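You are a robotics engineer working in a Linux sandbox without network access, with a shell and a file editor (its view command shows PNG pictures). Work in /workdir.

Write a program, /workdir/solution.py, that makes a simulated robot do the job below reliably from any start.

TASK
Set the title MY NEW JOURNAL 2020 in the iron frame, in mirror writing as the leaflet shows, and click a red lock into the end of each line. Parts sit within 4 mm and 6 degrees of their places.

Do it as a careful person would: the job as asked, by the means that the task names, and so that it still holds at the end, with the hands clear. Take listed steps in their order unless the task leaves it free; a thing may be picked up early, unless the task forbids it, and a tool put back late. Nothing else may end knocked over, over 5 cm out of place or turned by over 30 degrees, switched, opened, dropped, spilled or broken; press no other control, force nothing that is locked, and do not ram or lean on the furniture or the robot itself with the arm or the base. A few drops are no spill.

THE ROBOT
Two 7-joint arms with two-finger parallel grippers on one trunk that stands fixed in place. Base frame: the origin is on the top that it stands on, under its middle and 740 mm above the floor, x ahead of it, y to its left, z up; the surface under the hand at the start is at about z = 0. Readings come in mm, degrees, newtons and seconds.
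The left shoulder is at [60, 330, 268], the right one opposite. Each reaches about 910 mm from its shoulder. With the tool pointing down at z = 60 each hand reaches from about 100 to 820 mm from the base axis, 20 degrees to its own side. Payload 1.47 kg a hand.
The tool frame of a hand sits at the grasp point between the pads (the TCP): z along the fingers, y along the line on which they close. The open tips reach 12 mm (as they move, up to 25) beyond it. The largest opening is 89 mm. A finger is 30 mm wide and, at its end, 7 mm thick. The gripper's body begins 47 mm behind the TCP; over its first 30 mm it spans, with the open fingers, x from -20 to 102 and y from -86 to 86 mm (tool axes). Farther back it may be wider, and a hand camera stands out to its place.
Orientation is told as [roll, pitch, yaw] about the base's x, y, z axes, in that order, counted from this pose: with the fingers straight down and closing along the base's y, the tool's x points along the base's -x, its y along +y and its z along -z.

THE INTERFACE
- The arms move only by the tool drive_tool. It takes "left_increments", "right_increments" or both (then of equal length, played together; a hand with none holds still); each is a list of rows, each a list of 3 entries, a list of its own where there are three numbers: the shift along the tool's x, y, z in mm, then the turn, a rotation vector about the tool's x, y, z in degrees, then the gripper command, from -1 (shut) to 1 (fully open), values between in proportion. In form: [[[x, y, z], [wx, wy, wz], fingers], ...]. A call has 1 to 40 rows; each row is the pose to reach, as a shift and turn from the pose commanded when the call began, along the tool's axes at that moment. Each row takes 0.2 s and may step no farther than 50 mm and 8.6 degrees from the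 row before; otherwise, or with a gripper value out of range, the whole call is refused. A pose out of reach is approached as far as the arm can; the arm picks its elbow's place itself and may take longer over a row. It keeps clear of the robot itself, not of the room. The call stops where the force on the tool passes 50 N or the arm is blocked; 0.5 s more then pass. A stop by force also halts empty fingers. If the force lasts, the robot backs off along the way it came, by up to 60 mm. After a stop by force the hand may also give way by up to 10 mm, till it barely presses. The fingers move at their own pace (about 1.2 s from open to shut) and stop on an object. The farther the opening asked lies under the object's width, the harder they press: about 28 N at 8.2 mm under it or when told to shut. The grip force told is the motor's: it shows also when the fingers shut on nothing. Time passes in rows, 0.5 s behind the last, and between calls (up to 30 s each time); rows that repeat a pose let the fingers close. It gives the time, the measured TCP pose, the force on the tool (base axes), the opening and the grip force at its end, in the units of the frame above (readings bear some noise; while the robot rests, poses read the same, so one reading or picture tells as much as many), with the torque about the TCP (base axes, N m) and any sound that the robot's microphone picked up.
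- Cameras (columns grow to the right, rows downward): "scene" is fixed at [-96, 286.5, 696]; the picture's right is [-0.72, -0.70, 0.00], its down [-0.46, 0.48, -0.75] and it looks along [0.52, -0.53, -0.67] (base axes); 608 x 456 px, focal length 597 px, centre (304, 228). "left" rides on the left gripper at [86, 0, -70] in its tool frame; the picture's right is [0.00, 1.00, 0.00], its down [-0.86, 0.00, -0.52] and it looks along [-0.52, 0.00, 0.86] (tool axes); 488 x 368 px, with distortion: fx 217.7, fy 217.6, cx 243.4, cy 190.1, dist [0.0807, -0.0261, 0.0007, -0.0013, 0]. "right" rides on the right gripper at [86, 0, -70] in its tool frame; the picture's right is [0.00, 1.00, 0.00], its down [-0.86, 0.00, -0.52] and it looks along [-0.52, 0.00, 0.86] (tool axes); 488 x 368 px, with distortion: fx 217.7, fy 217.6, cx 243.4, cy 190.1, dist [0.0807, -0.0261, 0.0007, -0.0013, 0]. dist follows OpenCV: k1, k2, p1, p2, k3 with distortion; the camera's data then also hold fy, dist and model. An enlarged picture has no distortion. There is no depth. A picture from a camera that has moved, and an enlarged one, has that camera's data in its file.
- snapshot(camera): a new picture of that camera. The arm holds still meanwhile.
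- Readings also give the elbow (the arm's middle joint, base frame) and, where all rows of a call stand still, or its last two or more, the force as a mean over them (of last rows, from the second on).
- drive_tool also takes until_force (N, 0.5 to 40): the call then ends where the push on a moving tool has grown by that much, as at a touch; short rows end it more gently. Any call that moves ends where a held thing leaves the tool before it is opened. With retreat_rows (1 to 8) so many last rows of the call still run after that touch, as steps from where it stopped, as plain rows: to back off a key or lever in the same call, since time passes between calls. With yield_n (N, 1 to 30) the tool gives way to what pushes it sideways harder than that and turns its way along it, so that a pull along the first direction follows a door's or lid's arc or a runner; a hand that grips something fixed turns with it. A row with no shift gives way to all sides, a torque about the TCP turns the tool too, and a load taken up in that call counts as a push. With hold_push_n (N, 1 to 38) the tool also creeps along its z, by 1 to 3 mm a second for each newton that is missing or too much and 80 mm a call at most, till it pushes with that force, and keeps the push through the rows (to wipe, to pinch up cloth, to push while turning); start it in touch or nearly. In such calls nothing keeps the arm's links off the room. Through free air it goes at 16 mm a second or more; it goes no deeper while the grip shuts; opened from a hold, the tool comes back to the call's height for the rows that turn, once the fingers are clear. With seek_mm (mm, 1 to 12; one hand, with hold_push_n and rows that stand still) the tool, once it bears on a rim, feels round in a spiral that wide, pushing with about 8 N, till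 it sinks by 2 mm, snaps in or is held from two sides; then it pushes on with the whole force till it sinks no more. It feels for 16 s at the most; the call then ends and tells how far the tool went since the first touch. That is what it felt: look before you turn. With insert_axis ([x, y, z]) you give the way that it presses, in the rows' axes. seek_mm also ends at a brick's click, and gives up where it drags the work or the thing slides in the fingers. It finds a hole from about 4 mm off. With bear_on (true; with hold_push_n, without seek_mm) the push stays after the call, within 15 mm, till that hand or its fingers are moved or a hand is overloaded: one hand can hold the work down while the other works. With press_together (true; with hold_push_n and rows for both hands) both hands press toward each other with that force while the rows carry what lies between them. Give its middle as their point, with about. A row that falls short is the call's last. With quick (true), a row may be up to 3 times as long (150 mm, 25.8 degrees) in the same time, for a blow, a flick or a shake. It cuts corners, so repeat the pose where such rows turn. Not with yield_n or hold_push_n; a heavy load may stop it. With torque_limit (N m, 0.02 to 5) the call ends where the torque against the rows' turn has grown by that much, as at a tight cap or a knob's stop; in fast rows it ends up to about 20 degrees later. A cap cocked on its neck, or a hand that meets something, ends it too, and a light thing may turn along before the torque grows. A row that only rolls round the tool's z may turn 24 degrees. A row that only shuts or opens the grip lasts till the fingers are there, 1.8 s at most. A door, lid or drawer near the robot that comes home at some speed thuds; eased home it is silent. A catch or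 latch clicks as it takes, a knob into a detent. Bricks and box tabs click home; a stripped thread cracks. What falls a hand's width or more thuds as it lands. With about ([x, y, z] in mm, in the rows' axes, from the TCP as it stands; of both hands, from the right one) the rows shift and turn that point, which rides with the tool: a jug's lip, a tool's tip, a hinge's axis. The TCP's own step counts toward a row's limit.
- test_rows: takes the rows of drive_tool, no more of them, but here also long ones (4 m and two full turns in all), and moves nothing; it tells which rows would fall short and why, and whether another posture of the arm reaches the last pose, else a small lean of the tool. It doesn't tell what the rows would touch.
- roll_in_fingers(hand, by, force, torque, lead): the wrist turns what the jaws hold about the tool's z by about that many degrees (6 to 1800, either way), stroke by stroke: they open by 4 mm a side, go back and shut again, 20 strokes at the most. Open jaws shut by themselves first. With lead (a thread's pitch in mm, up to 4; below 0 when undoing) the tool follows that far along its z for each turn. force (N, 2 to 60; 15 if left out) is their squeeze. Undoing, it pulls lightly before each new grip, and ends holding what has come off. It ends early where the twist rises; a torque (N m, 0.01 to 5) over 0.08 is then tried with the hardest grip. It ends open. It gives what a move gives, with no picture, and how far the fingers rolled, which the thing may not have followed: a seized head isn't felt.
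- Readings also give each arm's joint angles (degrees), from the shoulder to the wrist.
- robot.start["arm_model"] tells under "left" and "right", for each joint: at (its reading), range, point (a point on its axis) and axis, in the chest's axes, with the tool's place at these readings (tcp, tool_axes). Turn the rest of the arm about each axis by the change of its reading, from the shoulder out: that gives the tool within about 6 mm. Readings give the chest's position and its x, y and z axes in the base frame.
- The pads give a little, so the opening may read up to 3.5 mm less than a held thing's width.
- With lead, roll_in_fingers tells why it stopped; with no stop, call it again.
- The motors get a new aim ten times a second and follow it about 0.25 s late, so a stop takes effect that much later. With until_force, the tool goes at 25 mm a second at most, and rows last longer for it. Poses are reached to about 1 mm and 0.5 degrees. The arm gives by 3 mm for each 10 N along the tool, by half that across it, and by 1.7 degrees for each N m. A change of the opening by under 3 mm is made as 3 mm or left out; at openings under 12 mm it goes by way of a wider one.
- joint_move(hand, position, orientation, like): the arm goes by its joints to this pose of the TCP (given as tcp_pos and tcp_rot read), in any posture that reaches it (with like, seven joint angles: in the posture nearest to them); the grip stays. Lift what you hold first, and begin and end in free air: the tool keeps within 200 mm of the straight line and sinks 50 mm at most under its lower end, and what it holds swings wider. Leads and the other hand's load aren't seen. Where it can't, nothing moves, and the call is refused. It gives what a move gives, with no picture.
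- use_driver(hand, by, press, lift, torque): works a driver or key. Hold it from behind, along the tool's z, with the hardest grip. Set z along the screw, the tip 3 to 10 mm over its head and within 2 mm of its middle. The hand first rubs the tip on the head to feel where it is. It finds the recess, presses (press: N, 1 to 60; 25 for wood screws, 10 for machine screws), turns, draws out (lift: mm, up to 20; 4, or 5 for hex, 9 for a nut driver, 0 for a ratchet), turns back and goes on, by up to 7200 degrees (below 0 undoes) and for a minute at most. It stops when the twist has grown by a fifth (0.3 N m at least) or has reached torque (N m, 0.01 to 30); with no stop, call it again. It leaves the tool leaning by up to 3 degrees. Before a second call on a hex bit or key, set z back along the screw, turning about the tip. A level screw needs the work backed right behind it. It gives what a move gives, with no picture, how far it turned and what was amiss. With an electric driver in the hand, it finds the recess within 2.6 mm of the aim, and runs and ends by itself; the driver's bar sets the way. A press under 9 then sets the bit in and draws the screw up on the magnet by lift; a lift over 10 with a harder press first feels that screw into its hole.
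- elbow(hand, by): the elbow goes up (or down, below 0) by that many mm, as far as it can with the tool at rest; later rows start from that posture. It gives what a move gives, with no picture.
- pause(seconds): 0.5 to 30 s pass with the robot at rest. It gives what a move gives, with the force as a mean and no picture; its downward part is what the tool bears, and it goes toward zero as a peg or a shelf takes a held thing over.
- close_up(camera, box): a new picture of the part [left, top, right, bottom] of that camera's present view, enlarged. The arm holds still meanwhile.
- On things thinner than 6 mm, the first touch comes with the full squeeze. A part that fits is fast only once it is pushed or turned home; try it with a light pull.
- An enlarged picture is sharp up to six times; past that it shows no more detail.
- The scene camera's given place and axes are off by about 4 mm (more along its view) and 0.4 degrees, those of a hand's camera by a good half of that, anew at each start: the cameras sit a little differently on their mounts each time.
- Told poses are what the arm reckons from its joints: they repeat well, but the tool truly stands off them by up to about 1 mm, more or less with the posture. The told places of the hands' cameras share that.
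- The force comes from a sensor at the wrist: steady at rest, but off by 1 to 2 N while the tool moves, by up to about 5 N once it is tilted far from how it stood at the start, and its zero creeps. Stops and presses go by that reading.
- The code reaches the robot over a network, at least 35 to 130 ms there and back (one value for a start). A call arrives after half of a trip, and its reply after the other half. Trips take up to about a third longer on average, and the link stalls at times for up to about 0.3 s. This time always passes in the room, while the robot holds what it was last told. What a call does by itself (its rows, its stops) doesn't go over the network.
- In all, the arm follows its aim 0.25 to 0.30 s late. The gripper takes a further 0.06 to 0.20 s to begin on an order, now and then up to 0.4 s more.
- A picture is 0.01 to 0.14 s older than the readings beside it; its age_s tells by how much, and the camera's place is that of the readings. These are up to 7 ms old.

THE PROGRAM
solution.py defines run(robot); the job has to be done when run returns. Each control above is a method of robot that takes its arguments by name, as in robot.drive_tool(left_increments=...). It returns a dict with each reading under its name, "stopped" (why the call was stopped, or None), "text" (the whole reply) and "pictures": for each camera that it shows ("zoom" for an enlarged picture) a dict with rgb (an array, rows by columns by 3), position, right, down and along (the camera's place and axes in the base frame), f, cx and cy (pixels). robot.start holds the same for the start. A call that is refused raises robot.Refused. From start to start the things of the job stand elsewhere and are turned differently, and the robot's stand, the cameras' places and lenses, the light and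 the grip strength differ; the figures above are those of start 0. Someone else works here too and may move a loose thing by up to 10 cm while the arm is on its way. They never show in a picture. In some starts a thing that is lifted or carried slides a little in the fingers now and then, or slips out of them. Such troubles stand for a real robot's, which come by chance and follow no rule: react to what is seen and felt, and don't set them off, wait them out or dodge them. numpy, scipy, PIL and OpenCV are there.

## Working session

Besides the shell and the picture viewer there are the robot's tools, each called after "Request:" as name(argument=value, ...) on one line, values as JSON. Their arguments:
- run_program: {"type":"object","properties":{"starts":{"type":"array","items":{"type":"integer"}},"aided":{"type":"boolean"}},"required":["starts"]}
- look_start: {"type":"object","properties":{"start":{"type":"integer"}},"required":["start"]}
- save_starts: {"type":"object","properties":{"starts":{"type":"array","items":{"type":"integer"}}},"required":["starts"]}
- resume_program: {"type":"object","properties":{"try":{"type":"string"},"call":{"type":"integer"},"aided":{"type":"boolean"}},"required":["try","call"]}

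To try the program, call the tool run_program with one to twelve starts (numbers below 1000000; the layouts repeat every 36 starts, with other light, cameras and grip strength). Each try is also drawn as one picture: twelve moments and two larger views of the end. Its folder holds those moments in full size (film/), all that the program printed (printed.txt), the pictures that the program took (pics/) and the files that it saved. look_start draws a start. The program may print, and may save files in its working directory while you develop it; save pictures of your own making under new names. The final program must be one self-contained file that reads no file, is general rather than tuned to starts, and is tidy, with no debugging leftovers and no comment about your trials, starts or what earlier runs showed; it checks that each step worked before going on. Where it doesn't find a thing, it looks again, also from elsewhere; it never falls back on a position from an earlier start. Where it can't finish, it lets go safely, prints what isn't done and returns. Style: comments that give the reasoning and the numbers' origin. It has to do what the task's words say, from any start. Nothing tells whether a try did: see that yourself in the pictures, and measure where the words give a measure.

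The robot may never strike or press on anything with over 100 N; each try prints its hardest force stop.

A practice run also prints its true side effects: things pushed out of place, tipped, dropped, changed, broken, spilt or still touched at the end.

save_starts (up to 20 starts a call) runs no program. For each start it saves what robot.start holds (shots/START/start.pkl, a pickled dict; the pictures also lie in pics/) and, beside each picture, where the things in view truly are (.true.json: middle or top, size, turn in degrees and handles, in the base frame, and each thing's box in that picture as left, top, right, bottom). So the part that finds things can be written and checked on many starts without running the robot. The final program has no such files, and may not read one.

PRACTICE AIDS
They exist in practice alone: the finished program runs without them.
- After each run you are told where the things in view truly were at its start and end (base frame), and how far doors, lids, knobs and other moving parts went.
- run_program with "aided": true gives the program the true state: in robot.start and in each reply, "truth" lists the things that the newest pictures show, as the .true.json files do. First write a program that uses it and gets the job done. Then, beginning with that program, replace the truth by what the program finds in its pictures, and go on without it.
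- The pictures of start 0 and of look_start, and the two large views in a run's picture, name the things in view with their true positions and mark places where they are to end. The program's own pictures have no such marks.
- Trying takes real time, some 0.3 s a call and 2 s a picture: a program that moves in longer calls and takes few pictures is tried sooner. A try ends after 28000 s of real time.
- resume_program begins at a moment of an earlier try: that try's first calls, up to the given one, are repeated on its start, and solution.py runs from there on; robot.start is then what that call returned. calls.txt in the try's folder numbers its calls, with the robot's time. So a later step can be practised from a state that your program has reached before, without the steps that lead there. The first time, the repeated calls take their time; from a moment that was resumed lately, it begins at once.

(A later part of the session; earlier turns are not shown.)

```bash
cd /workdir; cat src/20_parts* src/25_frame*
```

```text
# ---------------------------------------------------------------- the parts

# Width of each block (mm) and the outline of its raised face as seen from above, that is in
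# mirror writing, in tenths of a mm about the block's middle; "/" begins another loop. Measured
# in enlarged pictures. "#" is the red lock with its three ribs; 1 and 9 are spare type.
FACES = {
    "M": (22.6, "-102,102 -45,102 0,-43 45,102 102,102 102,-102 64,-102 64,57 15,-102 -15,-102 "
                "-64,57 -64,-102 -102,-102"),
    "Y": (20.8, "-92,102 -47,102 0,17 47,102 92,102 21,-18 21,-102 -21,-102 -21,-18"),
    "*": (21.2, "0,95 15,36 67,67 36,15 95,0 36,-15 67,-67 15,-36 0,-95 -15,-36 -67,-67 -36,-15 "
                "-95,0 -36,15 -67,67 -15,36"),
    "N": (19.6, "-86,102 -47,102 -47,-44 35,102 86,102 86,-102 47,-102 47,44 -35,-102 -86,-102"),
    "E": (18.8, "-76,102 82,102 82,-102 -82,-102 -82,-68 39,-68 39,-18 -67,-18 -67,18 39,18 39,68 "
                "-76,68"),
    "W": (29.7, "-137,102 -93,102 -59,-50 -22,102 22,102 59,-50 93,102 137,102 86,-102 35,-102 0,45 "
                "-35,-102 -86,-102"),
    "J": (15.8, "-67,102 15,102 15,68 -24,68 -24,-42 -16,-63 2,-69 19,-61 26,-38 67,-44 57,-76 "
                "35,-96 0,-102 -36,-95 -59,-74 -67,-40"),
    "O": (22.0, "0,103 45,95 77,71 95,35 99,0 95,-35 77,-71 45,-95 0,-103 -45,-95 -77,-71 -95,-35 "
                "-99,0 -95,35 -77,71 -45,95 / 0,70 34,59 52,32 56,0 52,-32 34,-59 0,-70 -34,-59 "
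                "-52,-32 -56,0 -52,32 -34,59"),
    "U": (19.6, "-87,102 -44,102 -44,-28 -32,-59 0,-68 32,-59 44,-28 44,102 87,102 87,-28 75,-69 "
                "46,-94 0,-102 -46,-94 -75,-69 -87,-28"),
    "R": (20.9, "93,102 -15,102 -57,94 -80,71 -86,40 -74,6 -43,-17 -93,-102 -45,-102 -3,-25 50,-25 "
                "50,-102 93,-102 / 50,68 -14,68 -35,60 -42,40 -35,18 -14,9 50,9"),
    "A": (21.8, "-25,102 25,102 97,-102 54,-102 36,-50 -36,-50 -54,-102 -97,-102 / 0,66 26,-17 -26,-17"),
    "L": (17.5, "76,102 33,102 33,-68 -76,-68 -76,-102 76,-102"),
    "2": (22.1, "-72,99 -94,62 -86,30 -52,0 50,-61 -59,-61 -77,-51 -90,-23 -99,-23 -94,-115 95,-115 "
                "95,-74 31,-27 -1,5 -17,35 -20,77 -10,97 5,107 32,104 42,86 27,76 28,50 49,36 77,36 "
                "98,55 97,82 64,108 25,116 -36,113"),
    "0": (26.6, "0,116 45,112 85,92 113,54 122,0 113,-54 85,-92 45,-112 0,-116 -45,-112 -85,-92 "
                "-113,-54 -122,0 -113,54 -85,92 -45,112 / 0,108 26,98 35,70 35,-70 26,-98 0,-108 "
                "-26,-98 -35,-70 -35,70 -26,98"),
    "1": (17.8, "-47,116 -11,116 77,104 77,96 35,96 35,-101 77,-105 77,-116 -77,-116 -77,-105 -47,-101"),
    "9": (25.0, "-86,92 -109,55 -114,3 -102,-51 -78,-84 -50,-103 0,-116 64,-110 100,-90 108,-65 "
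                "87,-37 52,-36 33,-53 33,-72 48,-85 32,-106 5,-105 -15,-86 -26,-37 -24,-16 15,-30 "
                "54,-30 90,-17 113,14 112,60 96,88 67,107 32,116 -32,116 -57,109 / 3,105 25,98 32,80 "
                "31,1 12,-16 -15,-7 -25,15 -25,84 -16,97"),
    "#": (16.0, "-60,68 60,68 60,52 -60,52 / -60,8 60,8 60,-8 -60,-8 / -60,-52 60,-52 60,-68 -60,-68"),
}
LOCK = "#"
SURE = 0.45             # wrong readings of a face stay under 0.4
DEPTH = 26.0            # of every part, across the line


class Kind:
    """One sort of part. Its axes: x along the line, y to the letter's head, z up from its foot."""

    def __init__(self, name):
        self.name = name
        self.width, outline = FACES[name]
        self.body, self.height = (18.2, 19.0) if name == LOCK else (20.0, 23.2)
        self.period = 180 if name in "*NO0#" else 360      # these look the same upside down
        self.loops = [np.array([p.split(",") for p in loop.split()], float) / 10
                      for loop in outline.split("/")]
        half = np.array([self.width, DEPTH]) / 2
        self.rim = half * [[-1, -1], [1, -1], [1, 1], [-1, 1]]
        self.corners = corners([*-half, 0], [*half, self.height])
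        self.raster = self.drawn(self.loops, 0, 4)

    @staticmethod
    def drawn(loops, yaw, per_mm):
        """The loops, turned and filled, on a square 42 mm wide (rows along y)."""
        turn, n = pose(yaw=yaw)[:2, :2], 42 * per_mm
        image = np.zeros((n, n), np.uint8)
        cv2.fillPoly(image, [np.int32((loop @ turn.T * per_mm + n / 2 - 0.5) * 16) for loop in loops],
                     1, shift=4)
        return image

    def raised(self, points):
        """Whether the face stands up at these places."""
        cell = np.clip(points[..., :2] * 4 + 84, 0, 167).astype(int)
        return self.raster[cell[..., 1], cell[..., 0]] > 0

    def shaded(self, points, eye):
        """Whether the raised face hides these points of the body's top from the eye."""
        ray = (eye - points) / max(eye[2] - self.body, 1.0) * (self.height - self.body)
        return np.any([self.raised(points + k * ray) for k in (0.25, 0.5, 0.75, 1.0)], axis=0)

    def edges(self, eye):
        """Points and tangents of the edges that show from the eye (given in the part's axes)."""
        ends = np.roll(self.rim, -1, axis=0)
        outward = [(0, -1), (1, 0), (0, 1), (-1, 0)]
        shown = [np.dot(n, eye[:2] - a) > 0.06 * eye[2] for n, a in zip(outward, self.rim)]
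        box = [[(*a, z), (*b, z)] for a, b, side in zip(self.rim, ends, shown)
               for z in ((0, self.body) if side else (self.body,))]
        box += [[(*a, 0), (*a, self.body)] for k, a in enumerate(self.rim) if shown[k] or shown[k - 1]]
        face = [[(*a, self.height), (*b, self.height)]
                for loop in self.loops for a, b in zip(loop, np.roll(loop, -1, axis=0))]
        (p_box, t_box), (p_face, t_face) = along(box, 1.0), along(face, 1.3)
        seen = (p_box[:, 2] < self.body) | ~self.shaded(p_box, eye)
        # The foot of the relief is an edge of its own where its wall shows 0.7 mm wide or more.
        foot = p_face - [0, 0, self.height - self.body]
        ray = (eye - foot) / max(eye[2] - self.body, 1.0) * (self.height - self.body)
        wall = (np.abs(np.cross(ray, t_face)[:, 2]) > 0.7) & ~self.shaded(foot, eye)
        return (np.concatenate([p_box[seen], p_face, foot[wall]]),
                np.concatenate([t_box[seen], t_face, t_face[wall]]))

    def likeness(self, view, T):
        """How well the face's shape parts the colours on top into two (0 to 1). It holds for
        black, orange or glaring faces alike."""
        x, y = np.meshgrid(np.arange(0.7 - self.width / 2, self.width / 2 - 0.6, 0.5),
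                           np.arange(0.7 - DEPTH / 2, DEPTH / 2 - 0.6, 0.5))
        points = np.dstack([x, y, np.full_like(x, self.body)])
        face = self.raised(points)
        bare = ~face & ~self.shaded(points, moved(np.linalg.inv(T), view.eye))
        points[face, 2] = self.height
        uv = view.pixels(moved(T, points))
        if view.inside(uv).mean() < 0.9 or bare.sum() < 30:
            return 0.0
        colours = lookup(view.tones(0.3 * view.scale(T[:3, 3])), uv) * TONE_WEIGHTS
        a, b = colours[face], colours[bare]
        between = np.sum((a.mean(axis=0) - b.mean(axis=0)) ** 2) / 4
        return float(between / (between + (a.var(axis=0).sum() + b.var(axis=0).sum()) / 2 + 4))


KINDS = {name: Kind(name) for name in FACES}
WIDE_REACHES = (3, 2.2, 1.6, 1.1, 0.7, 0.5)
TONE_WEIGHTS = np.float32([0.6, 1, 1])     # shadows change the brightness more than the hue


@functools.cache
def templates():
    """Every kind at every 6 degrees on a 1 mm grid: pictures of its top and of its face."""
    keys = [(kind, yaw) for kind in KINDS.values() for yaw in range(0, kind.period, 6)]

    def coarse(loops, yaw):
        return Kind.drawn(loops, yaw, 4).reshape(42, 4, 42, 4).mean(axis=(1, 3), dtype=np.float32)

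    return (keys, np.array([coarse([kind.rim * 0.96], yaw) for kind, yaw in keys]),
            np.array([coarse(kind.loops, yaw) for kind, yaw in keys]))


def fit_part(view, kind, T, spread, reaches=(1.6, 1.1, 0.7, 0.5)):
    """Refine a part's pose on its edges; spread says how free x, y, z, yaw, pitch and roll are.
    Also gives the share of the edges that were found."""
    points, tangents = kind.edges(moved(np.linalg.inv(T), view.eye))
    params, support = fit_edges([(view, points, tangents, view.scale(T[:3, 3]))],
                                lambda p, v, q: v.pixels(moved(T @ pose(*p), q)),
                                np.zeros(6), np.maximum(spread, 1e-3), reaches)
    return T @ pose(*params), support


def refit_part(view, kind, T):
    """The same for a part that stands on a level top within about 5 mm of T."""
    return max((fit_part(view, kind, T @ pose(x, y), (3, 3, 0, 4, 0, 0), WIDE_REACHES)
                for x, y in ((0, 0), (3, 0), (-3, 0), (0, 3), (0, -3))), key=lambda fit: fit[1])


def read_face(view, plane, search):
    """Rank the kinds that may stand near the origin of `plane` (a pose, z up from the part's foot)
    by how much of the colour spread on their top their face explains: (score, kind, pose)."""
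    keys, tops, faces = templates()
    level, relief = KINDS["M"].body, KINDS["M"].height - KINDS["M"].body
    eye = moved(np.linalg.inv(plane), view.eye)
    # Seen aslant, the relief and its walls cover the top farther on, away from the eye.
    lettered = np.array([kind.name != LOCK for kind, _ in keys])
    faces, stack = faces.copy(), faces[lettered].reshape(-1, 42)
    smears = [cv2.warpAffine(part, np.array([[1, 0, dx], [0, 1, dy]]), part.shape[::-1])
              for dx, dy in np.outer((0, 0.33, 0.67, 1), -eye[:2] * relief / (eye[2] - level))
              for part in np.array_split(stack, 2)]                 # OpenCV takes 32767 rows at most
    faces[lettered] = np.concatenate(smears).reshape(4, -1, 42, 42).max(axis=0)
    tops, faces = tops.reshape(len(keys), -1), faces.reshape(len(keys), -1)
    area = tops.sum(axis=1)
    faces -= ((faces * tops).sum(axis=1) / area)[:, None]
    faces *= tops / np.sqrt((faces ** 2 * tops).sum(axis=1, keepdims=True))

    grid = np.arange(-21 - search, 21 + search) + 0.5
    points = np.dstack([*np.meshgrid(grid, grid), np.full((len(grid),) * 2, level)])
    image = lookup(view.tones(0.45 * view.scale(plane[:3, 3])), view.pixels(moved(plane, points)))
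    image = (image - image.mean(axis=(0, 1))) * TONE_WEIGHTS
    image = np.dstack([image, (image ** 2).sum(axis=2)])
    patches = np.lib.stride_tricks.sliding_window_view(image, (42, 42), axis=(0, 1))
    patches = patches.transpose(2, 0, 1, 3, 4).reshape(4, -1, 42 * 42)
    sums = patches @ tops.T
    spread = sums[3] - (sums[:3] ** 2).sum(axis=0) / area
    score = ((patches[:3] @ faces.T) ** 2).sum(axis=0) / (spread + 10 * area)
    best = {}
    for k in np.argsort(-score.max(axis=0)):
        kind, yaw = keys[k]
        if kind not in best:
            row, column = divmod(score[:, k].argmax(), 2 * search + 1)
            shown = kind.height if kind.name == LOCK else level
            seen = np.array([column - search, row - search, level])
            x, y, _ = eye + (seen - eye) * (eye[2] - shown) / (eye[2] - level)
            best[kind] = (score[:, k].max(), kind, plane @ pose(x, y, 0, yaw))
    return list(best.values())


def recognise(view, plane):
    """The part that stands near the origin of `plane`: (certainty from 0 to 1, kind, pose)."""
    results = []
    for search in (7, 15):      # under glare only a side of the block shows its colour
        for _, kind, T in read_face(view, plane, search)[:5]:
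            T, support = fit_part(view, kind, T, (2, 2, 0, 4, 0, 0))
            results.append((kind.likeness(view, T) * support, kind, T))
        best = max(results, key=lambda result: result[0])
        if best[0] > SURE:
            break
    return best
# ---------------------------------------------------------------- the iron frame

# The frame's axes: x along the lines to the right, y away from the robot. Sizes in mm, measured
# in pictures; the two heights by touch.
FRAME_OUTER, FRAME_INNER = (95.6, 76.1), (83.7, 64.1)       # half sizes of the iron rim
WOOD_TOP, FLOOR = 17.0, 8.0
CHANNEL_HALF = 13.5
# The leaflet's lines in its order: type from the right end on, y of the channel, half its length.
LINES = (("MY*NEW", 47.0, 76.0), ("JOURNAL", 0.0, 78.3), ("2020", -47.0, 57.9))


def rectangle(half_x, half_y, y=0.0, z=WOOD_TOP):
    return np.array([(-half_x, y - half_y, z), (half_x, y - half_y, z),
                     (half_x, y + half_y, z), (-half_x, y + half_y, z)])


def frame_shot(view, T, solids=()):
    """The frame's edges that show in this view, clear of these solids, ready for fit_edges."""
    loops = [rectangle(*FRAME_OUTER), rectangle(*FRAME_INNER)]
    loops += [rectangle(half, CHANNEL_HALF, y, z) for _, y, half in LINES for z in (WOOD_TOP, FLOOR)]
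    points, tangents = along([ends for loop in loops for ends in zip(loop, np.roll(loop, -1, 0))], 2.5)
    # A floor edge counts where its wall shows over 1.5 mm wide and it can be seen out of the channel.
    ray = moved(np.linalg.inv(T), view.eye) - points
    ray *= (WOOD_TOP - FLOOR) / ray[:, 2:]
    exit_x, exit_y = np.abs((points + ray)[:, 0]), (points + ray)[:, 1]
    clear = np.any([(exit_x < half) & (np.abs(exit_y - y) < CHANNEL_HALF) for _, y, half in LINES], axis=0)
    keep = (points[:, 2] > FLOOR) | (clear & (np.cross(tangents, ray)[:, 2] > 1.5))
    uv = view.pixels(moved(T, points))
    keep &= view.inside(uv, 8) & (lookup(view.cover(solids, 4), uv[None])[0] == 0)
    scale = view.scale(moved(T, points[keep].mean(axis=0) if keep.any() else np.zeros(3)))
    return view, points[keep], tangents[keep], scale


def fit_frame(view, T, solids, reaches):
    """Refine the frame's pose; also gives the share of its edges that were found. It may leave
    the table's plane a little, which takes up the camera's own errors."""
    params, support = fit_edges([frame_shot(view, T, solids)], lambda p, v, q: v.pixels(moved(T @ pose(*p), q)),
                                np.zeros(6), (3, 3, 1.5, 2, 0.4, 0.4), reaches)
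    return T @ pose(*params), support


def level(T):
    return pose(*T[:2, 3], 0, yaw_of(T))


def fit_mount(views, frames):
    """How the camera sits on the hand, and where the frame is, such that the poses that the frame
    had in these views agree. The mount is expected within 2.5 mm and 0.25 degrees, as described."""
    points = np.vstack([rectangle(*FRAME_OUTER), rectangle(40, 40)])
    seen = [view.pixels(moved(T, points)) for view, T in zip(views, frames)]

    def misses(p):
        world = moved(pose(p[0], p[1], 0, p[2]), points)
        return np.concatenate([p[3:] / [2.5, 2.5, 3.5, 0.25, 0.25, 0.25]]
                              + [(view.remount(p[3:]).pixels(world) - uv).ravel() / view.scale(world.mean(axis=0))
                                 for view, uv in zip(views, seen)])

    p = least_squares(misses, [*frames[0][:2, 3], yaw_of(frames[0]), *np.zeros(6)], loss="soft_l1").x
    return p[3:], pose(p[0], p[1], 0, p[2])


def search_frame(view, table_colour):
    """The best guess at the frame in a wide view: brown bars and bare channels inside a grey rim,
    on green. Gives (correlation, pose)."""
    cell, half = 3.0, 45
    points = np.dstack([*np.meshgrid(np.arange(0, 750, cell), np.arange(-900, 400, cell))])
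    uv = view.pixels(np.dstack([points, np.full(points.shape[:2], WOOD_TOP)]))
    tint = lookup(tints(view) - table_colour, uv)
    # Warmth over the table's: about 0.05 for iron and bright metal, 0.5 for the wood.
    image = np.dstack([np.clip((tint[..., 1] - tint[..., 0]) / 0.4, 0, 1),
                       np.linalg.norm(tint, axis=2) < TABLE_TOLERANCE]).astype(np.float32)
    image[~view.inside(uv)] = 0.3
    best = (0.0, None)
    for yaw in range(-180, 180, 3):
        def filled(*loops):
            canvas = np.zeros((2 * half + 1,) * 2, np.float32)
            return cv2.fillPoly(canvas, [np.int32((moved(pose(yaw=yaw), loop)[:, :2] / cell + half) * 16)
                                         for loop in loops], 1, shift=4)

        wood = filled(rectangle(*FRAME_INNER), *(rectangle(h, CHANNEL_HALF, y) for _, y, h in LINES))
        around = filled(rectangle(*np.add(FRAME_OUTER, 9)))
        green = around - filled(rectangle(*FRAME_OUTER))
        model = np.dstack([(layer - layer.sum() / around.sum()) * around for layer in (wood, green)])
        _, score, _, (column, row) = cv2.minMaxLoc(cv2.matchTemplate(image, model, cv2.TM_CCORR))
        if score / (model ** 2).sum() > best[0]:
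            best = (score / (model ** 2).sum(), pose(*points[row + half, column + half], 0, yaw))
    return best
```

```bash
cd /workdir; cat src/30_room* src/40_arm* src/45_routes*
```

```text
# ---------------------------------------------------------------- the room

TABLE_TOLERANCE = 0.075     # half the way from the table's tint to that of white or grey things
CELL = 2.5
MAP = np.dstack(np.meshgrid(np.arange(-100, 850, CELL), np.arange(-1000, 600, CELL), [0.0],
                            indexing="ij")).reshape(380, 640, 3)
LEAFLET_SLOPE, LEAFLET_TOP = np.radians(60), 275.0      # the leaflets lean back; measured in pictures


def tints(view):
    """Log ratios green to red and green to blue, which light and shade leave alone."""
    if "tints" not in view.blurred:
        r, g, b = cv2.split(np.log(cv2.GaussianBlur(view.rgb.astype(np.float32), (0, 0), 0.8) + 8))
        view.blurred["tints"] = np.dstack([g - r, g - b])
    return view.blurred["tints"]


def table_tint(view):
    """The table's tint in this picture: the greenest of its common tints."""
    tint = tints(view)[view.rgb[..., 1] > 35]
    counts, first, second = np.histogram2d(*tint.T, bins=100, range=[[-0.5, 0.5]] * 2)
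    counts = cv2.GaussianBlur(counts, (0, 0), 1.5)
    peaks = np.argwhere((counts == maximum_filter(counts, 7)) & (counts > 0.04 * counts.max()))
    i, j = peaks[np.argmax(peaks @ [2, 1])]
    return np.float32([first[i], second[j]]) + 0.005


def cell_of(x, y):
    return (np.clip(np.round((x - MAP[0, 0, 0]) / CELL), 0, MAP.shape[0] - 1).astype(int),
            np.clip(np.round((y - MAP[0, 0, 1]) / CELL), 0, MAP.shape[1] - 1).astype(int))


class Room:
    """Where bare table has been seen, and from that the tall things which the arm must keep off:
    the walls at the table's right and far edges and the leaflets along its back. What has not
    been seen counts as one of them."""

    def __init__(self):
        self.table = np.zeros(MAP.shape[:2], bool)
        self.wall = self.back = self.foot = self.leaflet_gap = None

    def add(self, view, doubt, table_colour):
        """Enter what this view shows; `doubt` is how many pixels its camera's told place may be off."""
        uv = view.pixels(MAP)
        green = np.linalg.norm(tints(view) - table_colour, axis=2) < TABLE_TOLERANCE
        green = cv2.morphologyEx(np.uint8(green & (view.rgb[..., 1] > 25)), cv2.MORPH_OPEN, np.ones((3, 3)))
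        _, labels, stats, _ = cv2.connectedComponentsWithStats(green)
        green &= stats[labels, cv2.CC_STAT_AREA] > 400       # specks may be anything
        green = cv2.erode(green, np.ones((2 * doubt + 1,) * 2))
        self.table |= (lookup(green, uv) > 0) & view.inside(uv)
        rows, columns = (np.flatnonzero(self.table.sum(axis=k) * CELL >= 40) for k in (0, 1))
        if not len(rows) or not len(columns):
            return
        # A leaflet's foot is where, past the middle of the work, the table stays hidden for 120 mm.
        hidden = minimum_filter1d(np.uint8(~self.table), 48, axis=0, origin=-24, mode="constant", cval=1)
        hidden[MAP[:, 0, 0] < 400] = 0
        hidden[-1] = 1
        self.foot = grey_closing(MAP[hidden.argmax(axis=0), 0, 0], 33)    # parts notch it by up to 80 mm
        self.wall = MAP[0, rows[0], 1]
        # Where only leaflets show along the back, the wall is at least their own depth behind them.
        self.back = max(MAP[columns[-1], 0, 0], np.median(self.foot[rows]) + 140)
        self.foot[MAP[0, :, 1] < self.wall + 10] = np.inf
        self.leaflet_gap = distance_transform_edt(MAP[..., 0] < self.foot,
                                                  sampling=(CELL * np.sin(LEAFLET_SLOPE), CELL))

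    def gap(self, points):
        """Distance of these points from the walls and the leaflets."""
        x, y, z = np.moveaxis(points, -1, 0)
        slope = self.leaflet_gap[cell_of(x - np.minimum(z, LEAFLET_TOP) / np.tan(LEAFLET_SLOPE), y)]
        return np.min([y - self.wall, self.back - x, np.hypot(slope, np.maximum(z - LEAFLET_TOP, 0))], axis=0)
# ---------------------------------------------------------------- the arm's shape and postures

# The right arm with all joints at zero, from its shoulder: robot.start["arm_model"] turned back
# to zero. The joints turn about z, y, z, y, z, y, z. The left arm is its mirror image.
SHOULDER = np.array([60.0, -330.0, 268.0])
PIVOTS = np.array([(0, 0, 0), (0, 0, 0), (0, 0, 293), (52.5, 0, 293), (-25, 0, 635.5), (-25, 0, 635.5),
                   (-101, 0, 732.5)])
HAND_AT_ZERO = pose(-101, 0, 882.4, roll=180)
JOINT_RANGE = np.array([(-175, -116, -175, -3, -175, -95, -175), (175, 118, 175, 181, 175, 178, 175)])
MIRROR = {"right": np.eye(4), "left": np.diag([1.0, -1.0, 1.0, 1.0])}

# Capsules (end, end, radius) round the links behind joints 1 to 6, laid over pictures of the arm.
LINKS = ([((0, -8, 0), (0, 30, 0), 48)],
         [((0, 82, 0), (0, 82, 115), 48), ((0, 82, 112), (0, 0, 112), 46)],
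         [((0, 0, 110), (0, 0, 210), 45), ((0, 0, 210), (12, 30, 280), 44), ((12, 30, 280), (52, 25, 293), 45)],
         [((52, 25, 293), (52, -70, 293), 46), ((52, -70, 293), (-25, -65, 360), 45),
          ((-25, -65, 360), (-25, 0, 360), 44)],
         [((-25, 0, 360), (-25, 0, 480), 43), ((-25, 0, 480), (-25, -62, 570), 32),
          ((-25, -62, 570), (-25, -58, 635), 38)],
         [((-25, -20, 635), (-25, 5, 635), 45), ((-25, 0, 635), (-101, 0, 640), 42),
          ((-50, 0, 660), (-101, 0, 690), 39), ((-101, 0, 640), (-101, 0, 720), 39)])
ELBOW_PLAY = (0, 8, 15, 15, 10, 4)      # extra room for each link, since the arm shifts its elbow itself
TIP, FINGER_HALF = 25.8, 15.5           # how far the tips reach past the TCP on a block; half their width
FULL_OPENING = 89.0


def spheres(capsules):
    """Rows of x, y, z and radius that fill these capsules."""
    return np.array([(*point, radius) for a, b, radius in capsules
                     for point in np.linspace(a, b, int(np.linalg.norm(np.subtract(a, b)) / radius / 1.1) + 2)])


LINK_SPHERES = [spheres(link) for link in LINKS]


@functools.cache
def gripper_spheres(opening):
    """The gripper in the hand's axes: cable box, camera on its stalk and flange, and on each side
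    the body, the linkage, the finger and its thin end."""
    capsules = [((40, 0, 98), (40, 0, 106), 20), ((-80, 0, 95), (-35, 0, 120), 14), ((0, 0, 140), (0, 0, 175), 37)]
    for s in (-1, 1):
        y = opening / 2
        capsules += [((-92, s * 6, 82), (-92, s * 6, 86), 21), ((0, s * 28, 68), (0, s * 24, 125), 28),
                     ((0, s * 38, 160), (0, s * 38, 170), 15), ((0, s * (y + 10), 28), (0, s * (y + 33), 52), 18),
                     ((0, s * (y + 33), 52), (0, s * 40, 85), 18),
                     ((-12.5, s * (y + 3.75), -22), (12.5, s * (y + 3.75), -22), 4)]
        capsules += [((x, s * (y + 7), -10), (x, s * (y + 7), 18), 7.5) for x in (-9, 0, 9)]
    return spheres(capsules)


def gripper_solids(hand, opening):
    """Corners of the fingers and their linkages as they stand in the hand camera's picture."""
    y = opening / 2
    return [moved(hand, corners(*box) * [1, side, 1]) for side in (-1, 1) for box in (
        ((-16, y, -26.5), (16, y + 8.5, -14)), ((-16, y, -16), (16, y + 15, 14)), ((-18, y, 6), (18, y + 27, 48)),
        ((-18, y, 25), (18, y + 52, 66)))]


def turns(axis, degrees):
    return Rotation.from_rotvec(np.outer(degrees, np.eye(3)[axis]), degrees=True).as_matrix()


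def link_poses(postures):
    """For n postures, where the six links and the hand of the right arm are: 7 x n x 4 x 4."""
    postures = np.atleast_2d(postures)
    T, step, poses = pose(*SHOULDER), np.tile(np.eye(4), (len(postures), 1, 1)), []
    for joint, pivot in enumerate(PIVOTS):
        step[:, :3, :3] = turns(2 - joint % 2, postures[:, joint])
        step[:, :3, 3] = pivot - step[:, :3, :3] @ pivot
        T = T @ step
        poses.append(T)
    return np.array(poses[:6] + [T @ HAND_AT_ZERO])


def hand_at(posture):
    return link_poses(posture)[6, 0]


def elbow_at(posture):
    return moved(link_poses(posture)[2, 0], PIVOTS[3])


def arm_spheres(postures, hand):
    """For each link and for the hand (given as its own spheres), n x m x 4 spheres in the room."""
    return [np.dstack([np.einsum("nij,mj->nmi", T[:, :3, :3], ball[:, :3]) + T[:, None, :3, 3],
                       np.tile(ball[:, 3], (len(T), 1))])
            for T, ball in zip(link_poses(postures), LINK_SPHERES + [hand])]


def postures_for(T):
    """The right arm's postures that put the hand at T, for every other degree of the last joint.
    With that joint given, the wrist's place is known, hence the elbow's bend; and the elbow
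    lies where the forearm stands square to the sixth axis."""
    upper, fore = PIVOTS[3], PIVOTS[4] - PIVOTS[3]
    a, b = np.linalg.norm(upper), np.linalg.norm(fore)
    reach = T[:3, 3] - SHOULDER
    flat = 180 - yaw_of(T) + np.degrees(np.arctan2(reach[1], reach[0]))     # the arm lies in one plane
    q7 = np.tile(wrap(flat + np.arange(0, 360, 2.0)), 2)
    wrist_axes = T[:3, :3] @ HAND_AT_ZERO[:3, :3] @ turns(2, -q7)
    v = reach - wrist_axes @ (HAND_AT_ZERO[:3, 3] - PIVOTS[5])
    length = np.linalg.norm(v, axis=1)
    u, sixth = v / length[:, None], wrist_axes[:, :, 1]
    with np.errstate(invalid="ignore", divide="ignore"):
        q4 = (np.arctan2(upper[0], upper[2]) - np.arctan2(fore[0], fore[2])
              + np.arccos((length ** 2 - a * a - b * b) / (2 * a * b)))
        delta = np.arctan2(upper[0] + fore[0] * np.cos(q4) + fore[2] * np.sin(q4),
                           upper[2] - fore[0] * np.sin(q4) + fore[2] * np.cos(q4))
        slant = np.sum(sixth * u, axis=1)
        swivel = np.arccos(-slant / np.sqrt(1 - slant ** 2) / np.tan(q4 - delta)) * np.repeat([1, -1], 180)
        first = (sixth - slant[:, None] * u) / np.sqrt(1 - slant ** 2)[:, None]
    m = np.cos(swivel)[:, None] * first + np.sin(swivel)[:, None] * np.cross(u, first)
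    ok = np.isfinite(m).all(axis=1)
    if not ok.any():
        return np.zeros((0, 7))
    q4, q7 = np.degrees(q4[ok]), q7[ok]
    R = np.stack([m, np.cross(u, m), u], axis=2)[ok] @ turns(1, -np.degrees(delta[ok]))
    W = (R @ turns(1, q4)).transpose(0, 2, 1) @ wrist_axes[ok]
    q1, q2, q3, q5, q6 = np.degrees([np.arctan2(R[:, 1, 2], R[:, 0, 2]), np.arccos(np.clip(R[:, 2, 2], -1, 1)),
                                     np.arctan2(R[:, 2, 1], -R[:, 2, 0]), np.arctan2(-W[:, 0, 1], W[:, 1, 1]),
                                     np.arctan2(-W[:, 2, 0], W[:, 2, 2])])
    postures = np.vstack([np.c_[q1, q2, q3, q4, q5, q6, q7], np.c_[wrap(q1 + 180), -q2, wrap(q3 + 180), q4, q5, q6, q7]])
    return postures[np.all((postures > JOINT_RANGE[0] + 3) & (postures < JOINT_RANGE[1] - 3), axis=1)]


def strain(postures):
    """How far postures are from the plain one: all in one upright plane, no joint near its stop,
    and the wrist not bent backwards, since the way there tips the hand over."""
    slack = np.minimum(postures - JOINT_RANGE[0], JOINT_RANGE[1] - postures)
    return ((np.abs(postures[..., 2]) + np.abs(postures[..., 4])) / 2 + 6 * np.maximum(14 - slack, 0).sum(axis=-1)
            + np.clip(-8 * postures[..., 5], 0, 200))


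def nearest_posture(T, like):
    """The posture for T that the arm gets to from `like` with the least motion, or None."""
    postures = postures_for(T)
    return postures[np.linalg.norm(postures - like, axis=1).argmin()] if len(postures) else None
# ---------------------------------------------------------------- keeping clear

# The robot's own stand as boxes (pose, half sizes): the pole, its foot and its bracket.
STAND = [(pose(z=400), (16, 16, 400)), (pose(z=50), (48, 48, 50)), (pose(-19, 0, 110), (92, 27, 13))]
PEDESTAL = spheres([((60, -330, 20), (60, -330, 268), 48), ((60, -330, -10), (60, -330, -9), 68)])
TRAVEL_FLOOR = FLOOR + KINDS["M"].height + 5    # no loose thing stands higher than the set type


def box_gap(balls, boxes):
    """Least distance of each set of spheres (n x m x 4) from these boxes."""
    gap = np.full(len(balls), np.inf)
    for T, half in boxes:
        out = np.abs((balls[..., :3] - T[:3, 3]) @ T[:3, :3]) - half
        distance = np.linalg.norm(np.maximum(out, 0), axis=-1) + np.minimum(out.max(axis=-1), 0)
        gap = np.minimum(gap, (distance - balls[..., 3]).min(axis=-1))
    return gap


def ball_gap(balls, others):
    """Least distance of each set of spheres from other spheres (one set for all, or one each)."""
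    a, b = balls[..., :3], others[..., :3]
    square = (a * a).sum(-1)[..., None] + (b * b).sum(-1)[..., None, :] - 2 * a @ np.swapaxes(b, -1, -2)
    return (np.sqrt(np.maximum(square, 0)) - balls[..., 3:] - others[..., None, :, 3]).min(axis=(1, 2))


class Planner:
    """Finds postures and joint routes for one arm that keep off the room, the stand, the other arm
    and the arm itself. The left arm is worked out as a right one in the mirrored room."""

    def __init__(self, room, side):
        self.room, self.mirror = room, MIRROR[side]
        self.other_arm = PEDESTAL * [1, -1, 1, 1]
        self.random = np.random.default_rng(0)

    def note_other_arm(self, posture):
        balls = np.hstack(arm_spheres(posture, gripper_spheres(FULL_OPENING)))[0]
        self.other_arm = np.vstack([PEDESTAL, balls]) * [1, -1, 1, 1]

    def gap(self, postures, hand, floor):
        """The room to spare in each posture, with these spheres as the hand; none below `floor`."""
        links = arm_spheres(postures, hand)
        outer = np.hstack(links[4:])
        itself = ball_gap(outer[:, 3:], np.hstack([np.tile(PEDESTAL, (len(outer), 1, 1)), *links[:2]]))
        balls = np.hstack([link + [0, 0, 0, play] for link, play in zip(links, ELBOW_PLAY + (0,))])
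        room = self.room.gap(balls[..., :3] * self.mirror.diagonal()[:3]) - balls[..., 3]
        gap = np.min([room.min(axis=1), itself - 18, box_gap(balls, STAND) - 3,
                      ball_gap(balls, self.other_arm) - 20], axis=0)
        return np.where((balls[..., 2] - balls[..., 3]).min(axis=1) < floor, -np.inf, gap)

    def postures(self, T, like):
        """Some unlike postures for the hand at T, the plainest and nearest to `like` first."""
        postures, chosen = postures_for(self.mirror @ T @ self.mirror), []
        for posture in postures[np.argsort(strain(postures) + np.linalg.norm(postures - like, axis=1) / 10)]:
            if all(np.abs(posture - other).max() > 22 for other in chosen):
                chosen.append(posture)
        return np.reshape(chosen[:14], (-1, 7))

    def stops(self, start, goal):
        """Postures to go by: over both ends, and at several heights and reaches between them."""
        stops, ends = [], link_poses([start, goal])[6]
        for like, T in zip((start, goal), ends):
            inward = np.array([330, -300]) - T[:2, 3]       # towards the open middle of the work
            inward *= 60 / max(np.linalg.norm(inward), 60)
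            stops += [nearest_posture(pose(*(k * inward), z) @ T, like) for k in (0, 1) for z in (50, 150)]
        for share in (0.25, 0.5, 0.75):
            like = start + share * (goal - start)
            T, height = hand_at(like), ends[0, 2, 3] + share * (ends[1, 2, 3] - ends[0, 2, 3])
            stops += [nearest_posture(pose(z=height + z - T[2, 3]) @ T, like) for z in (3, 40, 150)]
            bearing = np.arctan2(*(T[:2, 3] - SHOULDER[:2])[::-1])
            for z, bearing in ((height + 3, bearing), (height + 150, bearing), (330, 0.0)):
                x, y = SHOULDER[:2] + 300 * np.array([np.cos(bearing), np.sin(bearing)])
                plain = postures_for(pose(x, y, z, 180 + np.degrees(bearing) - np.clip(like[6], -150, 150)))
                stops += list(plain[np.argsort(strain(plain))[:1]])
        return [stop for stop in stops if stop is not None]

    def route(self, start, goal, hand, low=False, barred=()):
        """The postures to go through by straight joint moves, or None. It is the shortest way in a
        graph of stops whose legs are checked only when needed. With `low`, height costs extra."""
        stops = self.stops(start, goal)
        for _ in range(4):
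            nodes = np.array([start, goal] + stops)
            gaps = self.gap(nodes, hand, TRAVEL_FLOOR)
            keep = (gaps > 6) | (np.arange(len(nodes)) < 2)
            nodes, gaps = nodes[keep], gaps[keep]
            cost = np.linalg.norm((nodes[:, None] - nodes) * [1, 1, 1, 1, 0.6, 0.6, 0.3], axis=2) + 12
            for leg in barred:
                a, b = (np.abs(nodes - end).max(axis=1) < 12 for end in leg)
                cost[np.ix_(a, b)] = np.inf
            checked = np.zeros(cost.shape, bool)
            for _ in range(150):
                _, before = dijkstra(cost, indices=0, return_predecessors=True)
                path = [1]
                while path[0] > 0:
                    path.insert(0, before[path[0]])
                if path[0] < 0:
                    break
                fresh = [(a, b) for a, b in zip(path, path[1:]) if not checked[a, b]]
                if not fresh:
                    return list(nodes[path[1:]])
                a, b = fresh[0]
                checked[a, b] = True
                cost[a, b] += self.leg_toll(nodes[a], nodes[b], gaps[a], gaps[b], hand, low)
            # No way among these: scatter more stops along the straight line between the ends.
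            scatter = start + self.random.random((40, 1)) * (goal - start) + self.random.normal(0, 22, (40, 7))
            stops += list(np.clip(scatter, JOINT_RANGE[0] + 6, JOINT_RANGE[1] - 6))
        return None

    def leg_toll(self, start, end, start_gap, end_gap, hand, low):
        """The extra cost of a straight joint move; infinite where it comes too near something."""
        postures = np.linspace(start, end, int(np.abs((end - start) * [1, 1, 1, 1, 0.6, 0.6, 0.3]).max() / 2) + 3)
        path = link_poses(postures)[6, :, :3, 3]
        # The ends may lie close to things; the margin grows to 14 mm within 90 mm of them.
        need = np.minimum(14, np.minimum(min(start_gap, 5) + np.linalg.norm(path - path[0], axis=1) / 10,
                                         min(end_gap, 5) + np.linalg.norm(path - path[-1], axis=1) / 10) - 2)
        # joint_move wants the tool within 200 mm of the straight line, and 50 mm of its lower end.
        astray = np.linalg.norm(path - np.linspace(path[0], path[-1], len(path)), axis=1).max()
        if astray > 150 or path[:, 2].min() < path[[0, -1], 2].min() - 30:
            return np.inf
        if np.any(self.gap(postures, hand, TRAVEL_FLOOR) < need):
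            return np.inf
        return low * max(path[:, 2].max() - 100, 0)
```

```bash
cd /workdir; cat src/50_motion* src/60_survey*
```

```text
# ---------------------------------------------------------------- moving

CARRY = 44.0            # height of a carried part's foot: over everything loose, yet a short fall


class Trouble(Exception):
    """A step did not work; the message says what was seen or felt."""


class NoWay(Trouble):
    """The arm cannot get there; it stands in free air and has touched nothing."""


class Lost(Trouble):
    """A thing has been looked for everywhere in vain."""


class Slipped(Trouble):
    """The held part has left the fingers."""


def turn_between(a, b):
    """Rotation vector (degrees, in a's axes) from pose a to pose b."""
    return Rotation.from_matrix(a[:3, :3].T @ b[:3, :3]).as_rotvec(degrees=True)


class Arm:
    """One arm: its latest readings, the pose it was last told, and its moves and pictures."""

    def __init__(self, robot, side, room):
        self.robot, self.side, self.reading = robot, side, robot.start
        self.planner = Planner(room, side)
        self.lens = View(robot.start["pictures"][side])
        self.aim, self.opening = self.measured, FULL_OPENING
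        self.load = None        # spheres round the held part, in the hand's axes
        self.mount = None
        self.settled = True
        self.snaps = 0          # how many the microphone has heard

    measured = property(lambda self: hand_pose(self.reading, self.side))
    joints = property(lambda self: np.array(self.reading[self.side + "_joint angles"]))
    force = property(lambda self: np.array(self.reading[self.side + "_force"]))
    width = property(lambda self: self.reading[self.side + "_gripper_width"])

    def shape(self):
        """Spheres round the gripper as it is now, and round what it holds."""
        gripper = gripper_spheres(round(self.width))
        return gripper if self.load is None else np.vstack([gripper, self.load])

    def call(self, control, **arguments):
        try:
            self.reading = control(**arguments)
        except self.robot.Refused as refusal:
            raise NoWay(str(refusal)) from refusal
        self.settled = control == self.robot.pause
        self.snaps += "snap" in str(self.reading.get("heard"))
        if self.load is not None and (self.width < 12 or "left the" in (self.reading["stopped"] or "")):
            self.load, self.aim = None, self.measured
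            raise Slipped("the part slipped out of the fingers")

    def settle(self):
        if not self.settled:
            self.call(self.robot.pause, seconds=0.5)

    def rows(self, goal, step):
        """The straight way to the goal as the robot takes it, in rows of `step` mm."""
        shift, turn = moved(np.linalg.inv(self.aim), goal[:3, 3]), turn_between(self.aim, goal)
        count = int(np.clip(np.ceil(max(np.linalg.norm(shift) / step, np.linalg.norm(turn) / 5)), 1, 40))
        flip, fingers = FLIP.diagonal()[:3], 2 * self.opening / FULL_OPENING - 1
        return {self.side + "_increments": [[(shift * flip * k).tolist(), (turn * flip * k).tolist(), fingers]
                                            for k in np.arange(1, count + 1) / count]}

    def can_drive(self, goal):
        return "would fall short" not in self.robot.test_rows(**self.rows(goal, 15))["text"]

    def drive(self, goal, step=25.0, touch=None):
        """Go straight to the goal. With `touch` (N) the move ends at such a push, and the answer
        says whether it did; any other stop is a trouble."""
        start = self.aim
        shift, turn = moved(np.linalg.inv(start), goal[:3, 3]), turn_between(start, goal)
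        self.call(self.robot.drive_tool, **self.rows(goal, step), **({"until_force": touch} if touch else {}))
        self.aim, why = goal, self.reading["stopped"]
        if not why:
            return False
        if not touch or "changed by" not in why:
            self.aim = self.measured
            raise Trouble(why)
        # After a touch the robot's aim stays on the rows' line, as far along as the tool has come.
        share = moved(np.linalg.inv(start), self.measured[:3, 3]) @ shift / max(shift @ shift, 1e-6)
        self.aim = start @ pose(*shift * share)
        self.aim[:3, :3] = start[:3, :3] @ Rotation.from_rotvec(turn * np.clip(share, 0, 1), degrees=True).as_matrix()
        return True

    def shift(self, offset, **how):
        return self.drive(pose(*offset) @ self.aim, **how)

    def rise(self):
        """Straight up, till the fingers and their load are at carrying height."""
        shape = self.shape()
        lowest = np.min(moved(self.aim, shape[:, :3])[:, 2] - shape[:, 3])
        if lowest < CARRY - 1:
            self.shift([0, 0, CARRY - lowest], step=15)

    def fingers(self, opening):
        if opening != self.opening:
            self.opening = min(opening, FULL_OPENING)
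            self.drive(self.aim)

    def joint_move(self, posture):
        """One straight move of the joints; the answer says whether the arm took that posture."""
        T = self.planner.mirror @ hand_at(posture) @ self.planner.mirror
        try:
            self.call(self.robot.joint_move, hand=self.side, position=T[:3, 3].tolist(), like=posture.tolist(),
                      orientation=Rotation.from_matrix(T[:3, :3]).as_euler("xyz", degrees=True).tolist())
        except NoWay:
            return False
        self.aim = T
        if self.reading["stopped"]:
            self.aim = self.measured
            raise Trouble(self.reading["stopped"])
        return np.linalg.norm(elbow_at(self.joints) - elbow_at(posture)) < 25

    def travel(self, goal):
        """Go to this posture by a route that the planner has checked, leg by leg."""
        barred = []
        for _ in range(5):
            route = self.planner.route(self.joints, goal, self.shape(), self.load is not None, barred)
            if route is None:
                break
            for posture in route:
                leg = (self.joints, posture)
                if not self.joint_move(posture):
                    barred.append(leg)
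                    break
            else:
                return
        raise NoWay("no clear route")

    def go(self, T):
        """Travel to this pose of the hand in the best posture that is clear."""
        postures = self.planner.postures(T, self.joints)
        if len(postures):
            for posture in postures[self.planner.gap(postures, self.shape(), TRAVEL_FLOOR) > 4][:3]:
                with contextlib.suppress(NoWay):
                    return self.travel(posture)
        raise NoWay("no clear posture")

    def go_to_see(self, T, height):
        """Bring the camera over the origin of T, 20 degrees off plumb (the middle of its free
        view) and looking along T's x; the answer says whether that worked."""
        try:
            self.go(T @ pose(86 - 0.36 * (height + 70), 0, height))
        except NoWay:
            return False
        return True

    def look(self, point=None, radius=None):
        """A picture at rest: the whole view, or one enlarged to `radius` mm about the point."""
        self.settle()
        if point is None:
            pictures = self.robot.snapshot(camera=self.side)["pictures"]
        else:
            view = self.lens.from_hand(self.measured)
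            half = view.size / 2 * min(radius * view.scale(point) / (view.size[1] / 2), 1)
            middle = np.clip(view.pixels(point), half, view.size - half)
            pictures = self.robot.close_up(camera=self.side, box=np.r_[middle - half, middle + half].tolist())["pictures"]
        return View(pictures.get("zoom") or pictures[self.side], self.mount)
# ---------------------------------------------------------------- finding things

ALL_PARTS = "".join(letters + LOCK for letters, _, _ in LINES) + "19"      # with the two spare figures
SEARCH_GRID = MAP[::6, ::6].reshape(-1, 3)


class Part:
    """A loose thing on the table: the likeliest kind, its pose, and how sure that reading is."""

    def __init__(self, certainty, kind, T):
        self.certainty, self.kind, self.T = certainty, kind, T
        self.seen_from = []

    place = property(lambda self: self.T[:2, 3])
    sure = property(lambda self: self.certainty > SURE)

    def box(self):
        half = (self.kind.width / 2, DEPTH / 2, self.kind.height / 2) if self.sure else (16, 16, 14)
        return self.T @ pose(z=half[2]), half


def lumps(view, table_colour):
    """Middles of the lumps of a block's size that are much warmer in colour than the table."""
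    offset, uv = tints(view) - table_colour, view.pixels(MAP + [0, 0, 12])
    warm = lookup(np.float32(offset[..., 1] - offset[..., 0] > 0.4), uv) * view.inside(uv)
    warm = cv2.morphologyEx(np.float32(warm), cv2.MORPH_CLOSE, np.ones((5, 5)))       # over a black letter
    score = cv2.GaussianBlur(warm, (0, 0), 3) - cv2.GaussianBlur(warm, (0, 0), 9)
    return MAP[(score == maximum_filter(score, 13)) & (score > 0.2)][:, :2]


def plain_sight(view, points):
    """Whether a hand camera shows these points steeply enough to read a face, above its fingers
    (which begin at row 225) and far enough in for an enlarged picture."""
    uv, ray = view.from_hand(view.hand).pixels(points), view.eye - points
    return view.inside(uv, 22) & (uv[..., 1] < 215) & (np.hypot(ray[..., 0], ray[..., 1]) < 1.25 * ray[..., 2])


class Survey:
    """What the right hand's camera has found: the frame and the loose parts."""

    def __init__(self, arm, room):
        self.arm, self.room = arm, room
        self.frame, self.parts, self.placed = None, [], []      # placed: (kind, pose in the frame)
        self.table_colour = table_tint(arm.lens)

    # -- the frame

    def solids(self, frame):
        """Corners of everything that may hide the edges of a frame that stands there."""
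        return ([moved(part.T, part.kind.corners) for part in self.parts]
                + [moved(frame @ T, kind.corners) for kind, T in self.placed])

    def fit_frame_near(self, view, guesses, solids):
        """The best fit from these guesses: (pose, support). Each is also tried nearer and farther,
        since edges 4 mm apart would otherwise be taken for one another."""
        fits = []
        for share, T in itertools.product((0, 0.025, -0.025), guesses):
            T = pose(*share * (view.eye - T[:3, 3])) @ T
            hidden = solids + self.solids(T) + gripper_solids(view.hand, self.arm.width)
            fits.append(fit_frame(view, fit_frame(view, T, hidden, (5, 4, 3))[0], hidden, (3, 2, 1.4, 1, 0.7)))
        return max(fits, key=lambda fit: fit[1])

    def frame_in(self, view):
        """The frame's pose as a whole picture from above has it, or None."""
        self.table_colour = table_tint(view)
        self.room.add(view, 2, self.table_colour)
        score, T = search_frame(view, self.table_colour)
        if score < 0.3:
            return None
        if self.placed and abs(wrap(yaw_of(T) - yaw_of(self.frame))) > 90:     # type hides the short channel
            T = T @ pose(yaw=180)
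        T, support = self.fit_frame_near(view, [T], [])
        LOG.note("frame_in", round(score, 2), round(support, 2), T[:3, 3].round(1), round(yaw_of(T), 1))
        return T if support > 0.7 else None

    def locate_frame(self):
        """Look for the frame from high up: where it was last seen, and then along the table."""
        places = [self.frame[:2, 3]] + [(350, y) for y in (-300, -100, -500, 100)]
        for yaws, place in itertools.product(((180, 225, 135), (90, 270, 0)), places):
            if any(self.arm.go_to_see(pose(*place, 0, yaw), 250) for yaw in yaws):
                T = self.frame_in(self.arm.look())
                if T is not None:
                    self.frame = level(T)
                    return
        raise Lost("the frame is nowhere to be seen")

    def calibrate(self):
        """Look at the frame from all sides, near and far; that shows how the camera is mounted."""
        views, frames = [], []
        for turn, aside, height in ((0, 120, 230), (90, 0, 110), (180, 120, 230), (-90, 0, 110), (0, 0, 120),
                                    (180, 0, 120), (45, 0, 180), (-135, 0, 180), (135, 0, 130), (-45, 0, 130)):
            if len(views) < 4 and self.arm.go_to_see(self.frame @ pose(yaw=turn) @ pose(y=aside), height):
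                view = self.arm.look()
                T = self.frame_in(view)
                if T is None:
                    self.locate_frame()
                    continue
                if frames and np.abs(moved(np.linalg.inv(level(frames[-1])) @ level(T), rectangle(90, 70))
                                     - rectangle(90, 70)).max() > 12:
                    views, frames = [], []      # it has been moved meanwhile
                views.append(view)
                frames.append(T)
                self.frame = level(T)
        if len(views) < 2:
            raise Trouble("the frame shows from too few sides")
        self.arm.mount, self.frame = fit_mount(views, frames)

    def frame_below(self, held):
        """The frame's pose as seen from right above it, past the corners of the held part."""
        view = self.arm.look()
        T, support = self.fit_frame_near(view, [self.frame], [held])
        LOG.note("frame", round(support, 2), (np.linalg.inv(self.frame) @ T)[:3, 3].round(1))
        if support < 0.7:
            self.locate_frame()
            raise Trouble("the frame was not where it had been")
        if np.linalg.norm(T[:2, 3] - self.frame[:2, 3]) > 3 or abs(wrap(yaw_of(T) - yaw_of(self.frame))) > 1.5:
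            self.frame = level(T)
        return T

    def seated(self, view, kind, slot):
        """How sure it is that such a part stands in that slot (0 to 1), and its pose."""
        fits = [fit_part(view, kind, self.frame @ slot @ pose(x), (2, 1.5, 0.5, 2, 1, 1)) for x in (-1, -3, 1)]
        return max(((support * kind.likeness(view, T), T) for T, support in fits), key=lambda fit: fit[0])

    # -- the parts

    def bare(self, view, place):
        """Whether the view shows bare table where a part at this place would be."""
        uv = view.pixels(corners((*(place - 3), 8), (*(place + 3), 14)))
        off = np.linalg.norm(lookup(tints(view), uv[None]) - self.table_colour, axis=2)
        return view.inside(uv).all() and np.mean(off < TABLE_TOLERANCE) > 0.7

    def forget_missing(self, view):
        self.parts = [part for part in self.parts if not self.bare(view, part.place)]

    def near(self, place, within=17):
        return next((part for part in self.parts if np.linalg.norm(part.place - place) < within), None)

    def on_table(self, place):
        """Whether this place is on the open table: not in the frame, on a leaflet or on a wall."""
        inside = np.abs(moved(np.linalg.inv(self.frame), [*place, 0])[:2]) < np.add(FRAME_OUTER, 4)
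        return not inside.all() and self.room.gap(np.array([*(place - [12, -12]), 0])) > 0

    def read(self, view, place):
        """Read the part at this place in a close view; keep the surer of the old and new readings."""
        new = Part(*recognise(view, pose(*place)))
        if not new.sure:
            new.T = pose(*place, 0, yaw_of(new.T))
        part = self.near(new.place)
        if part is None:
            self.parts.append(part := new)
        elif new.certainty > part.certainty:
            part.certainty, part.kind, part.T = new.certainty, new.kind, new.T
        part.seen_from.append(view.eye)
        return part

    def look_again(self, part):
        """The part and its neighbours as a close picture from here shows them now."""
        view = self.arm.look([*part.place, 12], 50)
        self.room.add(view, 3, self.table_colour)
        self.parts.remove(part)
        again = None if self.bare(view, part.place) else self.read(view, part.place)
        if again and not again.sure:
            # Glare may hide the face. Two thirds of its edges in place still say that it is the same.
            T, support = refit_part(view, part.kind, part.T)
            if support > 0.68:
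                again.certainty, again.kind, again.T = part.certainty, part.kind, T
        self.read_all(view)
        if not (again and again.sure and again.kind is part.kind):
            raise Trouble("it is no longer where it was seen")
        return again

    def read_all(self, close):
        """Read the lumps in a close view that are new or unread; gives the places of all it shows."""
        self.forget_missing(close)
        shown = [place for place in lumps(close, self.table_colour)
                 if close.inside(close.pixels(corners((*(place - 20), 0), (*(place + 20), 23)))).mean() > 0.7]
        for place in shown:
            if self.unread(place, close.eye):
                self.read(close, place)
        return shown

    def unread(self, place, eye):
        """Whether a look from this eye may tell more about the place."""
        part = self.near(place)
        return self.on_table(place) and (part is None or not part.sure and all(
            np.linalg.norm(eye - other) > 60 for other in part.seen_from))

    def inspect(self, part):
        """Look at an unread lump from close by, from one side after another."""
        for yaw in (180, 90, 270, 0, 135, 225):
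            if part.sure or part not in self.parts or len(part.seen_from) > 5:
                break
            if self.arm.go_to_see(pose(*part.place, 0, yaw), 120):
                view = self.arm.look([*part.place, 12], 50)
                self.forget_missing(view)
                if part in self.parts:
                    self.read(view, part.place)

    def take_stock(self):
        """Take a whole picture from here and a close one of each lump in it that is not yet read."""
        view = self.arm.look()
        self.table_colour = table_tint(view)
        self.room.add(view, 1, self.table_colour)
        self.forget_missing(view)
        todo = sorted((place for place in lumps(view, self.table_colour)
                       if self.unread(place, view.eye) and plain_sight(view, np.array([*place, 12]))),
                      key=lambda place: np.linalg.norm(place - self.frame[:2, 3]))
        while todo and self.lacking(ALL_PARTS):
            group = [place for place in todo if np.linalg.norm(place - todo[0]) < 75]
            middle = (np.min(group, axis=0) + np.max(group, axis=0)) / 2
            shown = self.read_all(self.arm.look([*middle, 12], 62))
            rest = [place for place in todo if not any(np.linalg.norm(place - other) < 15 for other in shown)]
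            todo = rest if len(rest) < len(todo) else rest[1:]
        return view

    def lacking(self, names):
        """Those of the names that no part found or set accounts for."""
        known = [part.kind.name for part in self.parts if part.sure] + [kind.name for kind, _ in self.placed]
        return list((collections.Counter(names) - collections.Counter(known)).elements())

    def search(self, middle, spread, found, tries):
        """Look from one place after another, each showing the most of what is still unseen within
        about `spread` mm of `middle`, until found() holds."""
        x, y, _ = SEARCH_GRID.T
        worth = 1 / (1 + (np.hypot(x - middle[0], y - middle[1]) / spread) ** 6) * (x > 40)
        stations = [pose(*SHOULDER[:2], 0, bearing) @ pose(reach, 0, height, yaw)
                    for bearing in range(-60, 61, 20) for reach in (240, 340, 440, 540)
                    for height in (200, 310) for yaw in (45, 90, 135, 180, 225, 270, 315)]
        sights = np.array([plain_sight(self.arm.lens.from_hand(T), SEARCH_GRID) for T in stations])
        while tries and sights.any() and not found():
            # The table may reach a little farther than it has been seen to.
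            worth *= ((y > self.room.wall - 40) & (x < self.room.back + 40)
                      & (x < self.room.foot[cell_of(x, y)[1]] + 60)) * 0.9 + 0.1
            best = np.argmax(sights @ worth)
            sight, sights[best] = sights[best].copy(), False
            with contextlib.suppress(NoWay):
                self.arm.go(stations[best])
                view = self.take_stock()
                bare = np.linalg.norm(tints(view) - self.table_colour, axis=2) < TABLE_TOLERANCE
                worth[sight] *= np.where(lookup(np.uint8(bare), view.pixels(SEARCH_GRID[sight])[None])[0], 0.02, 0.4)
                tries -= 1
        return found()
```

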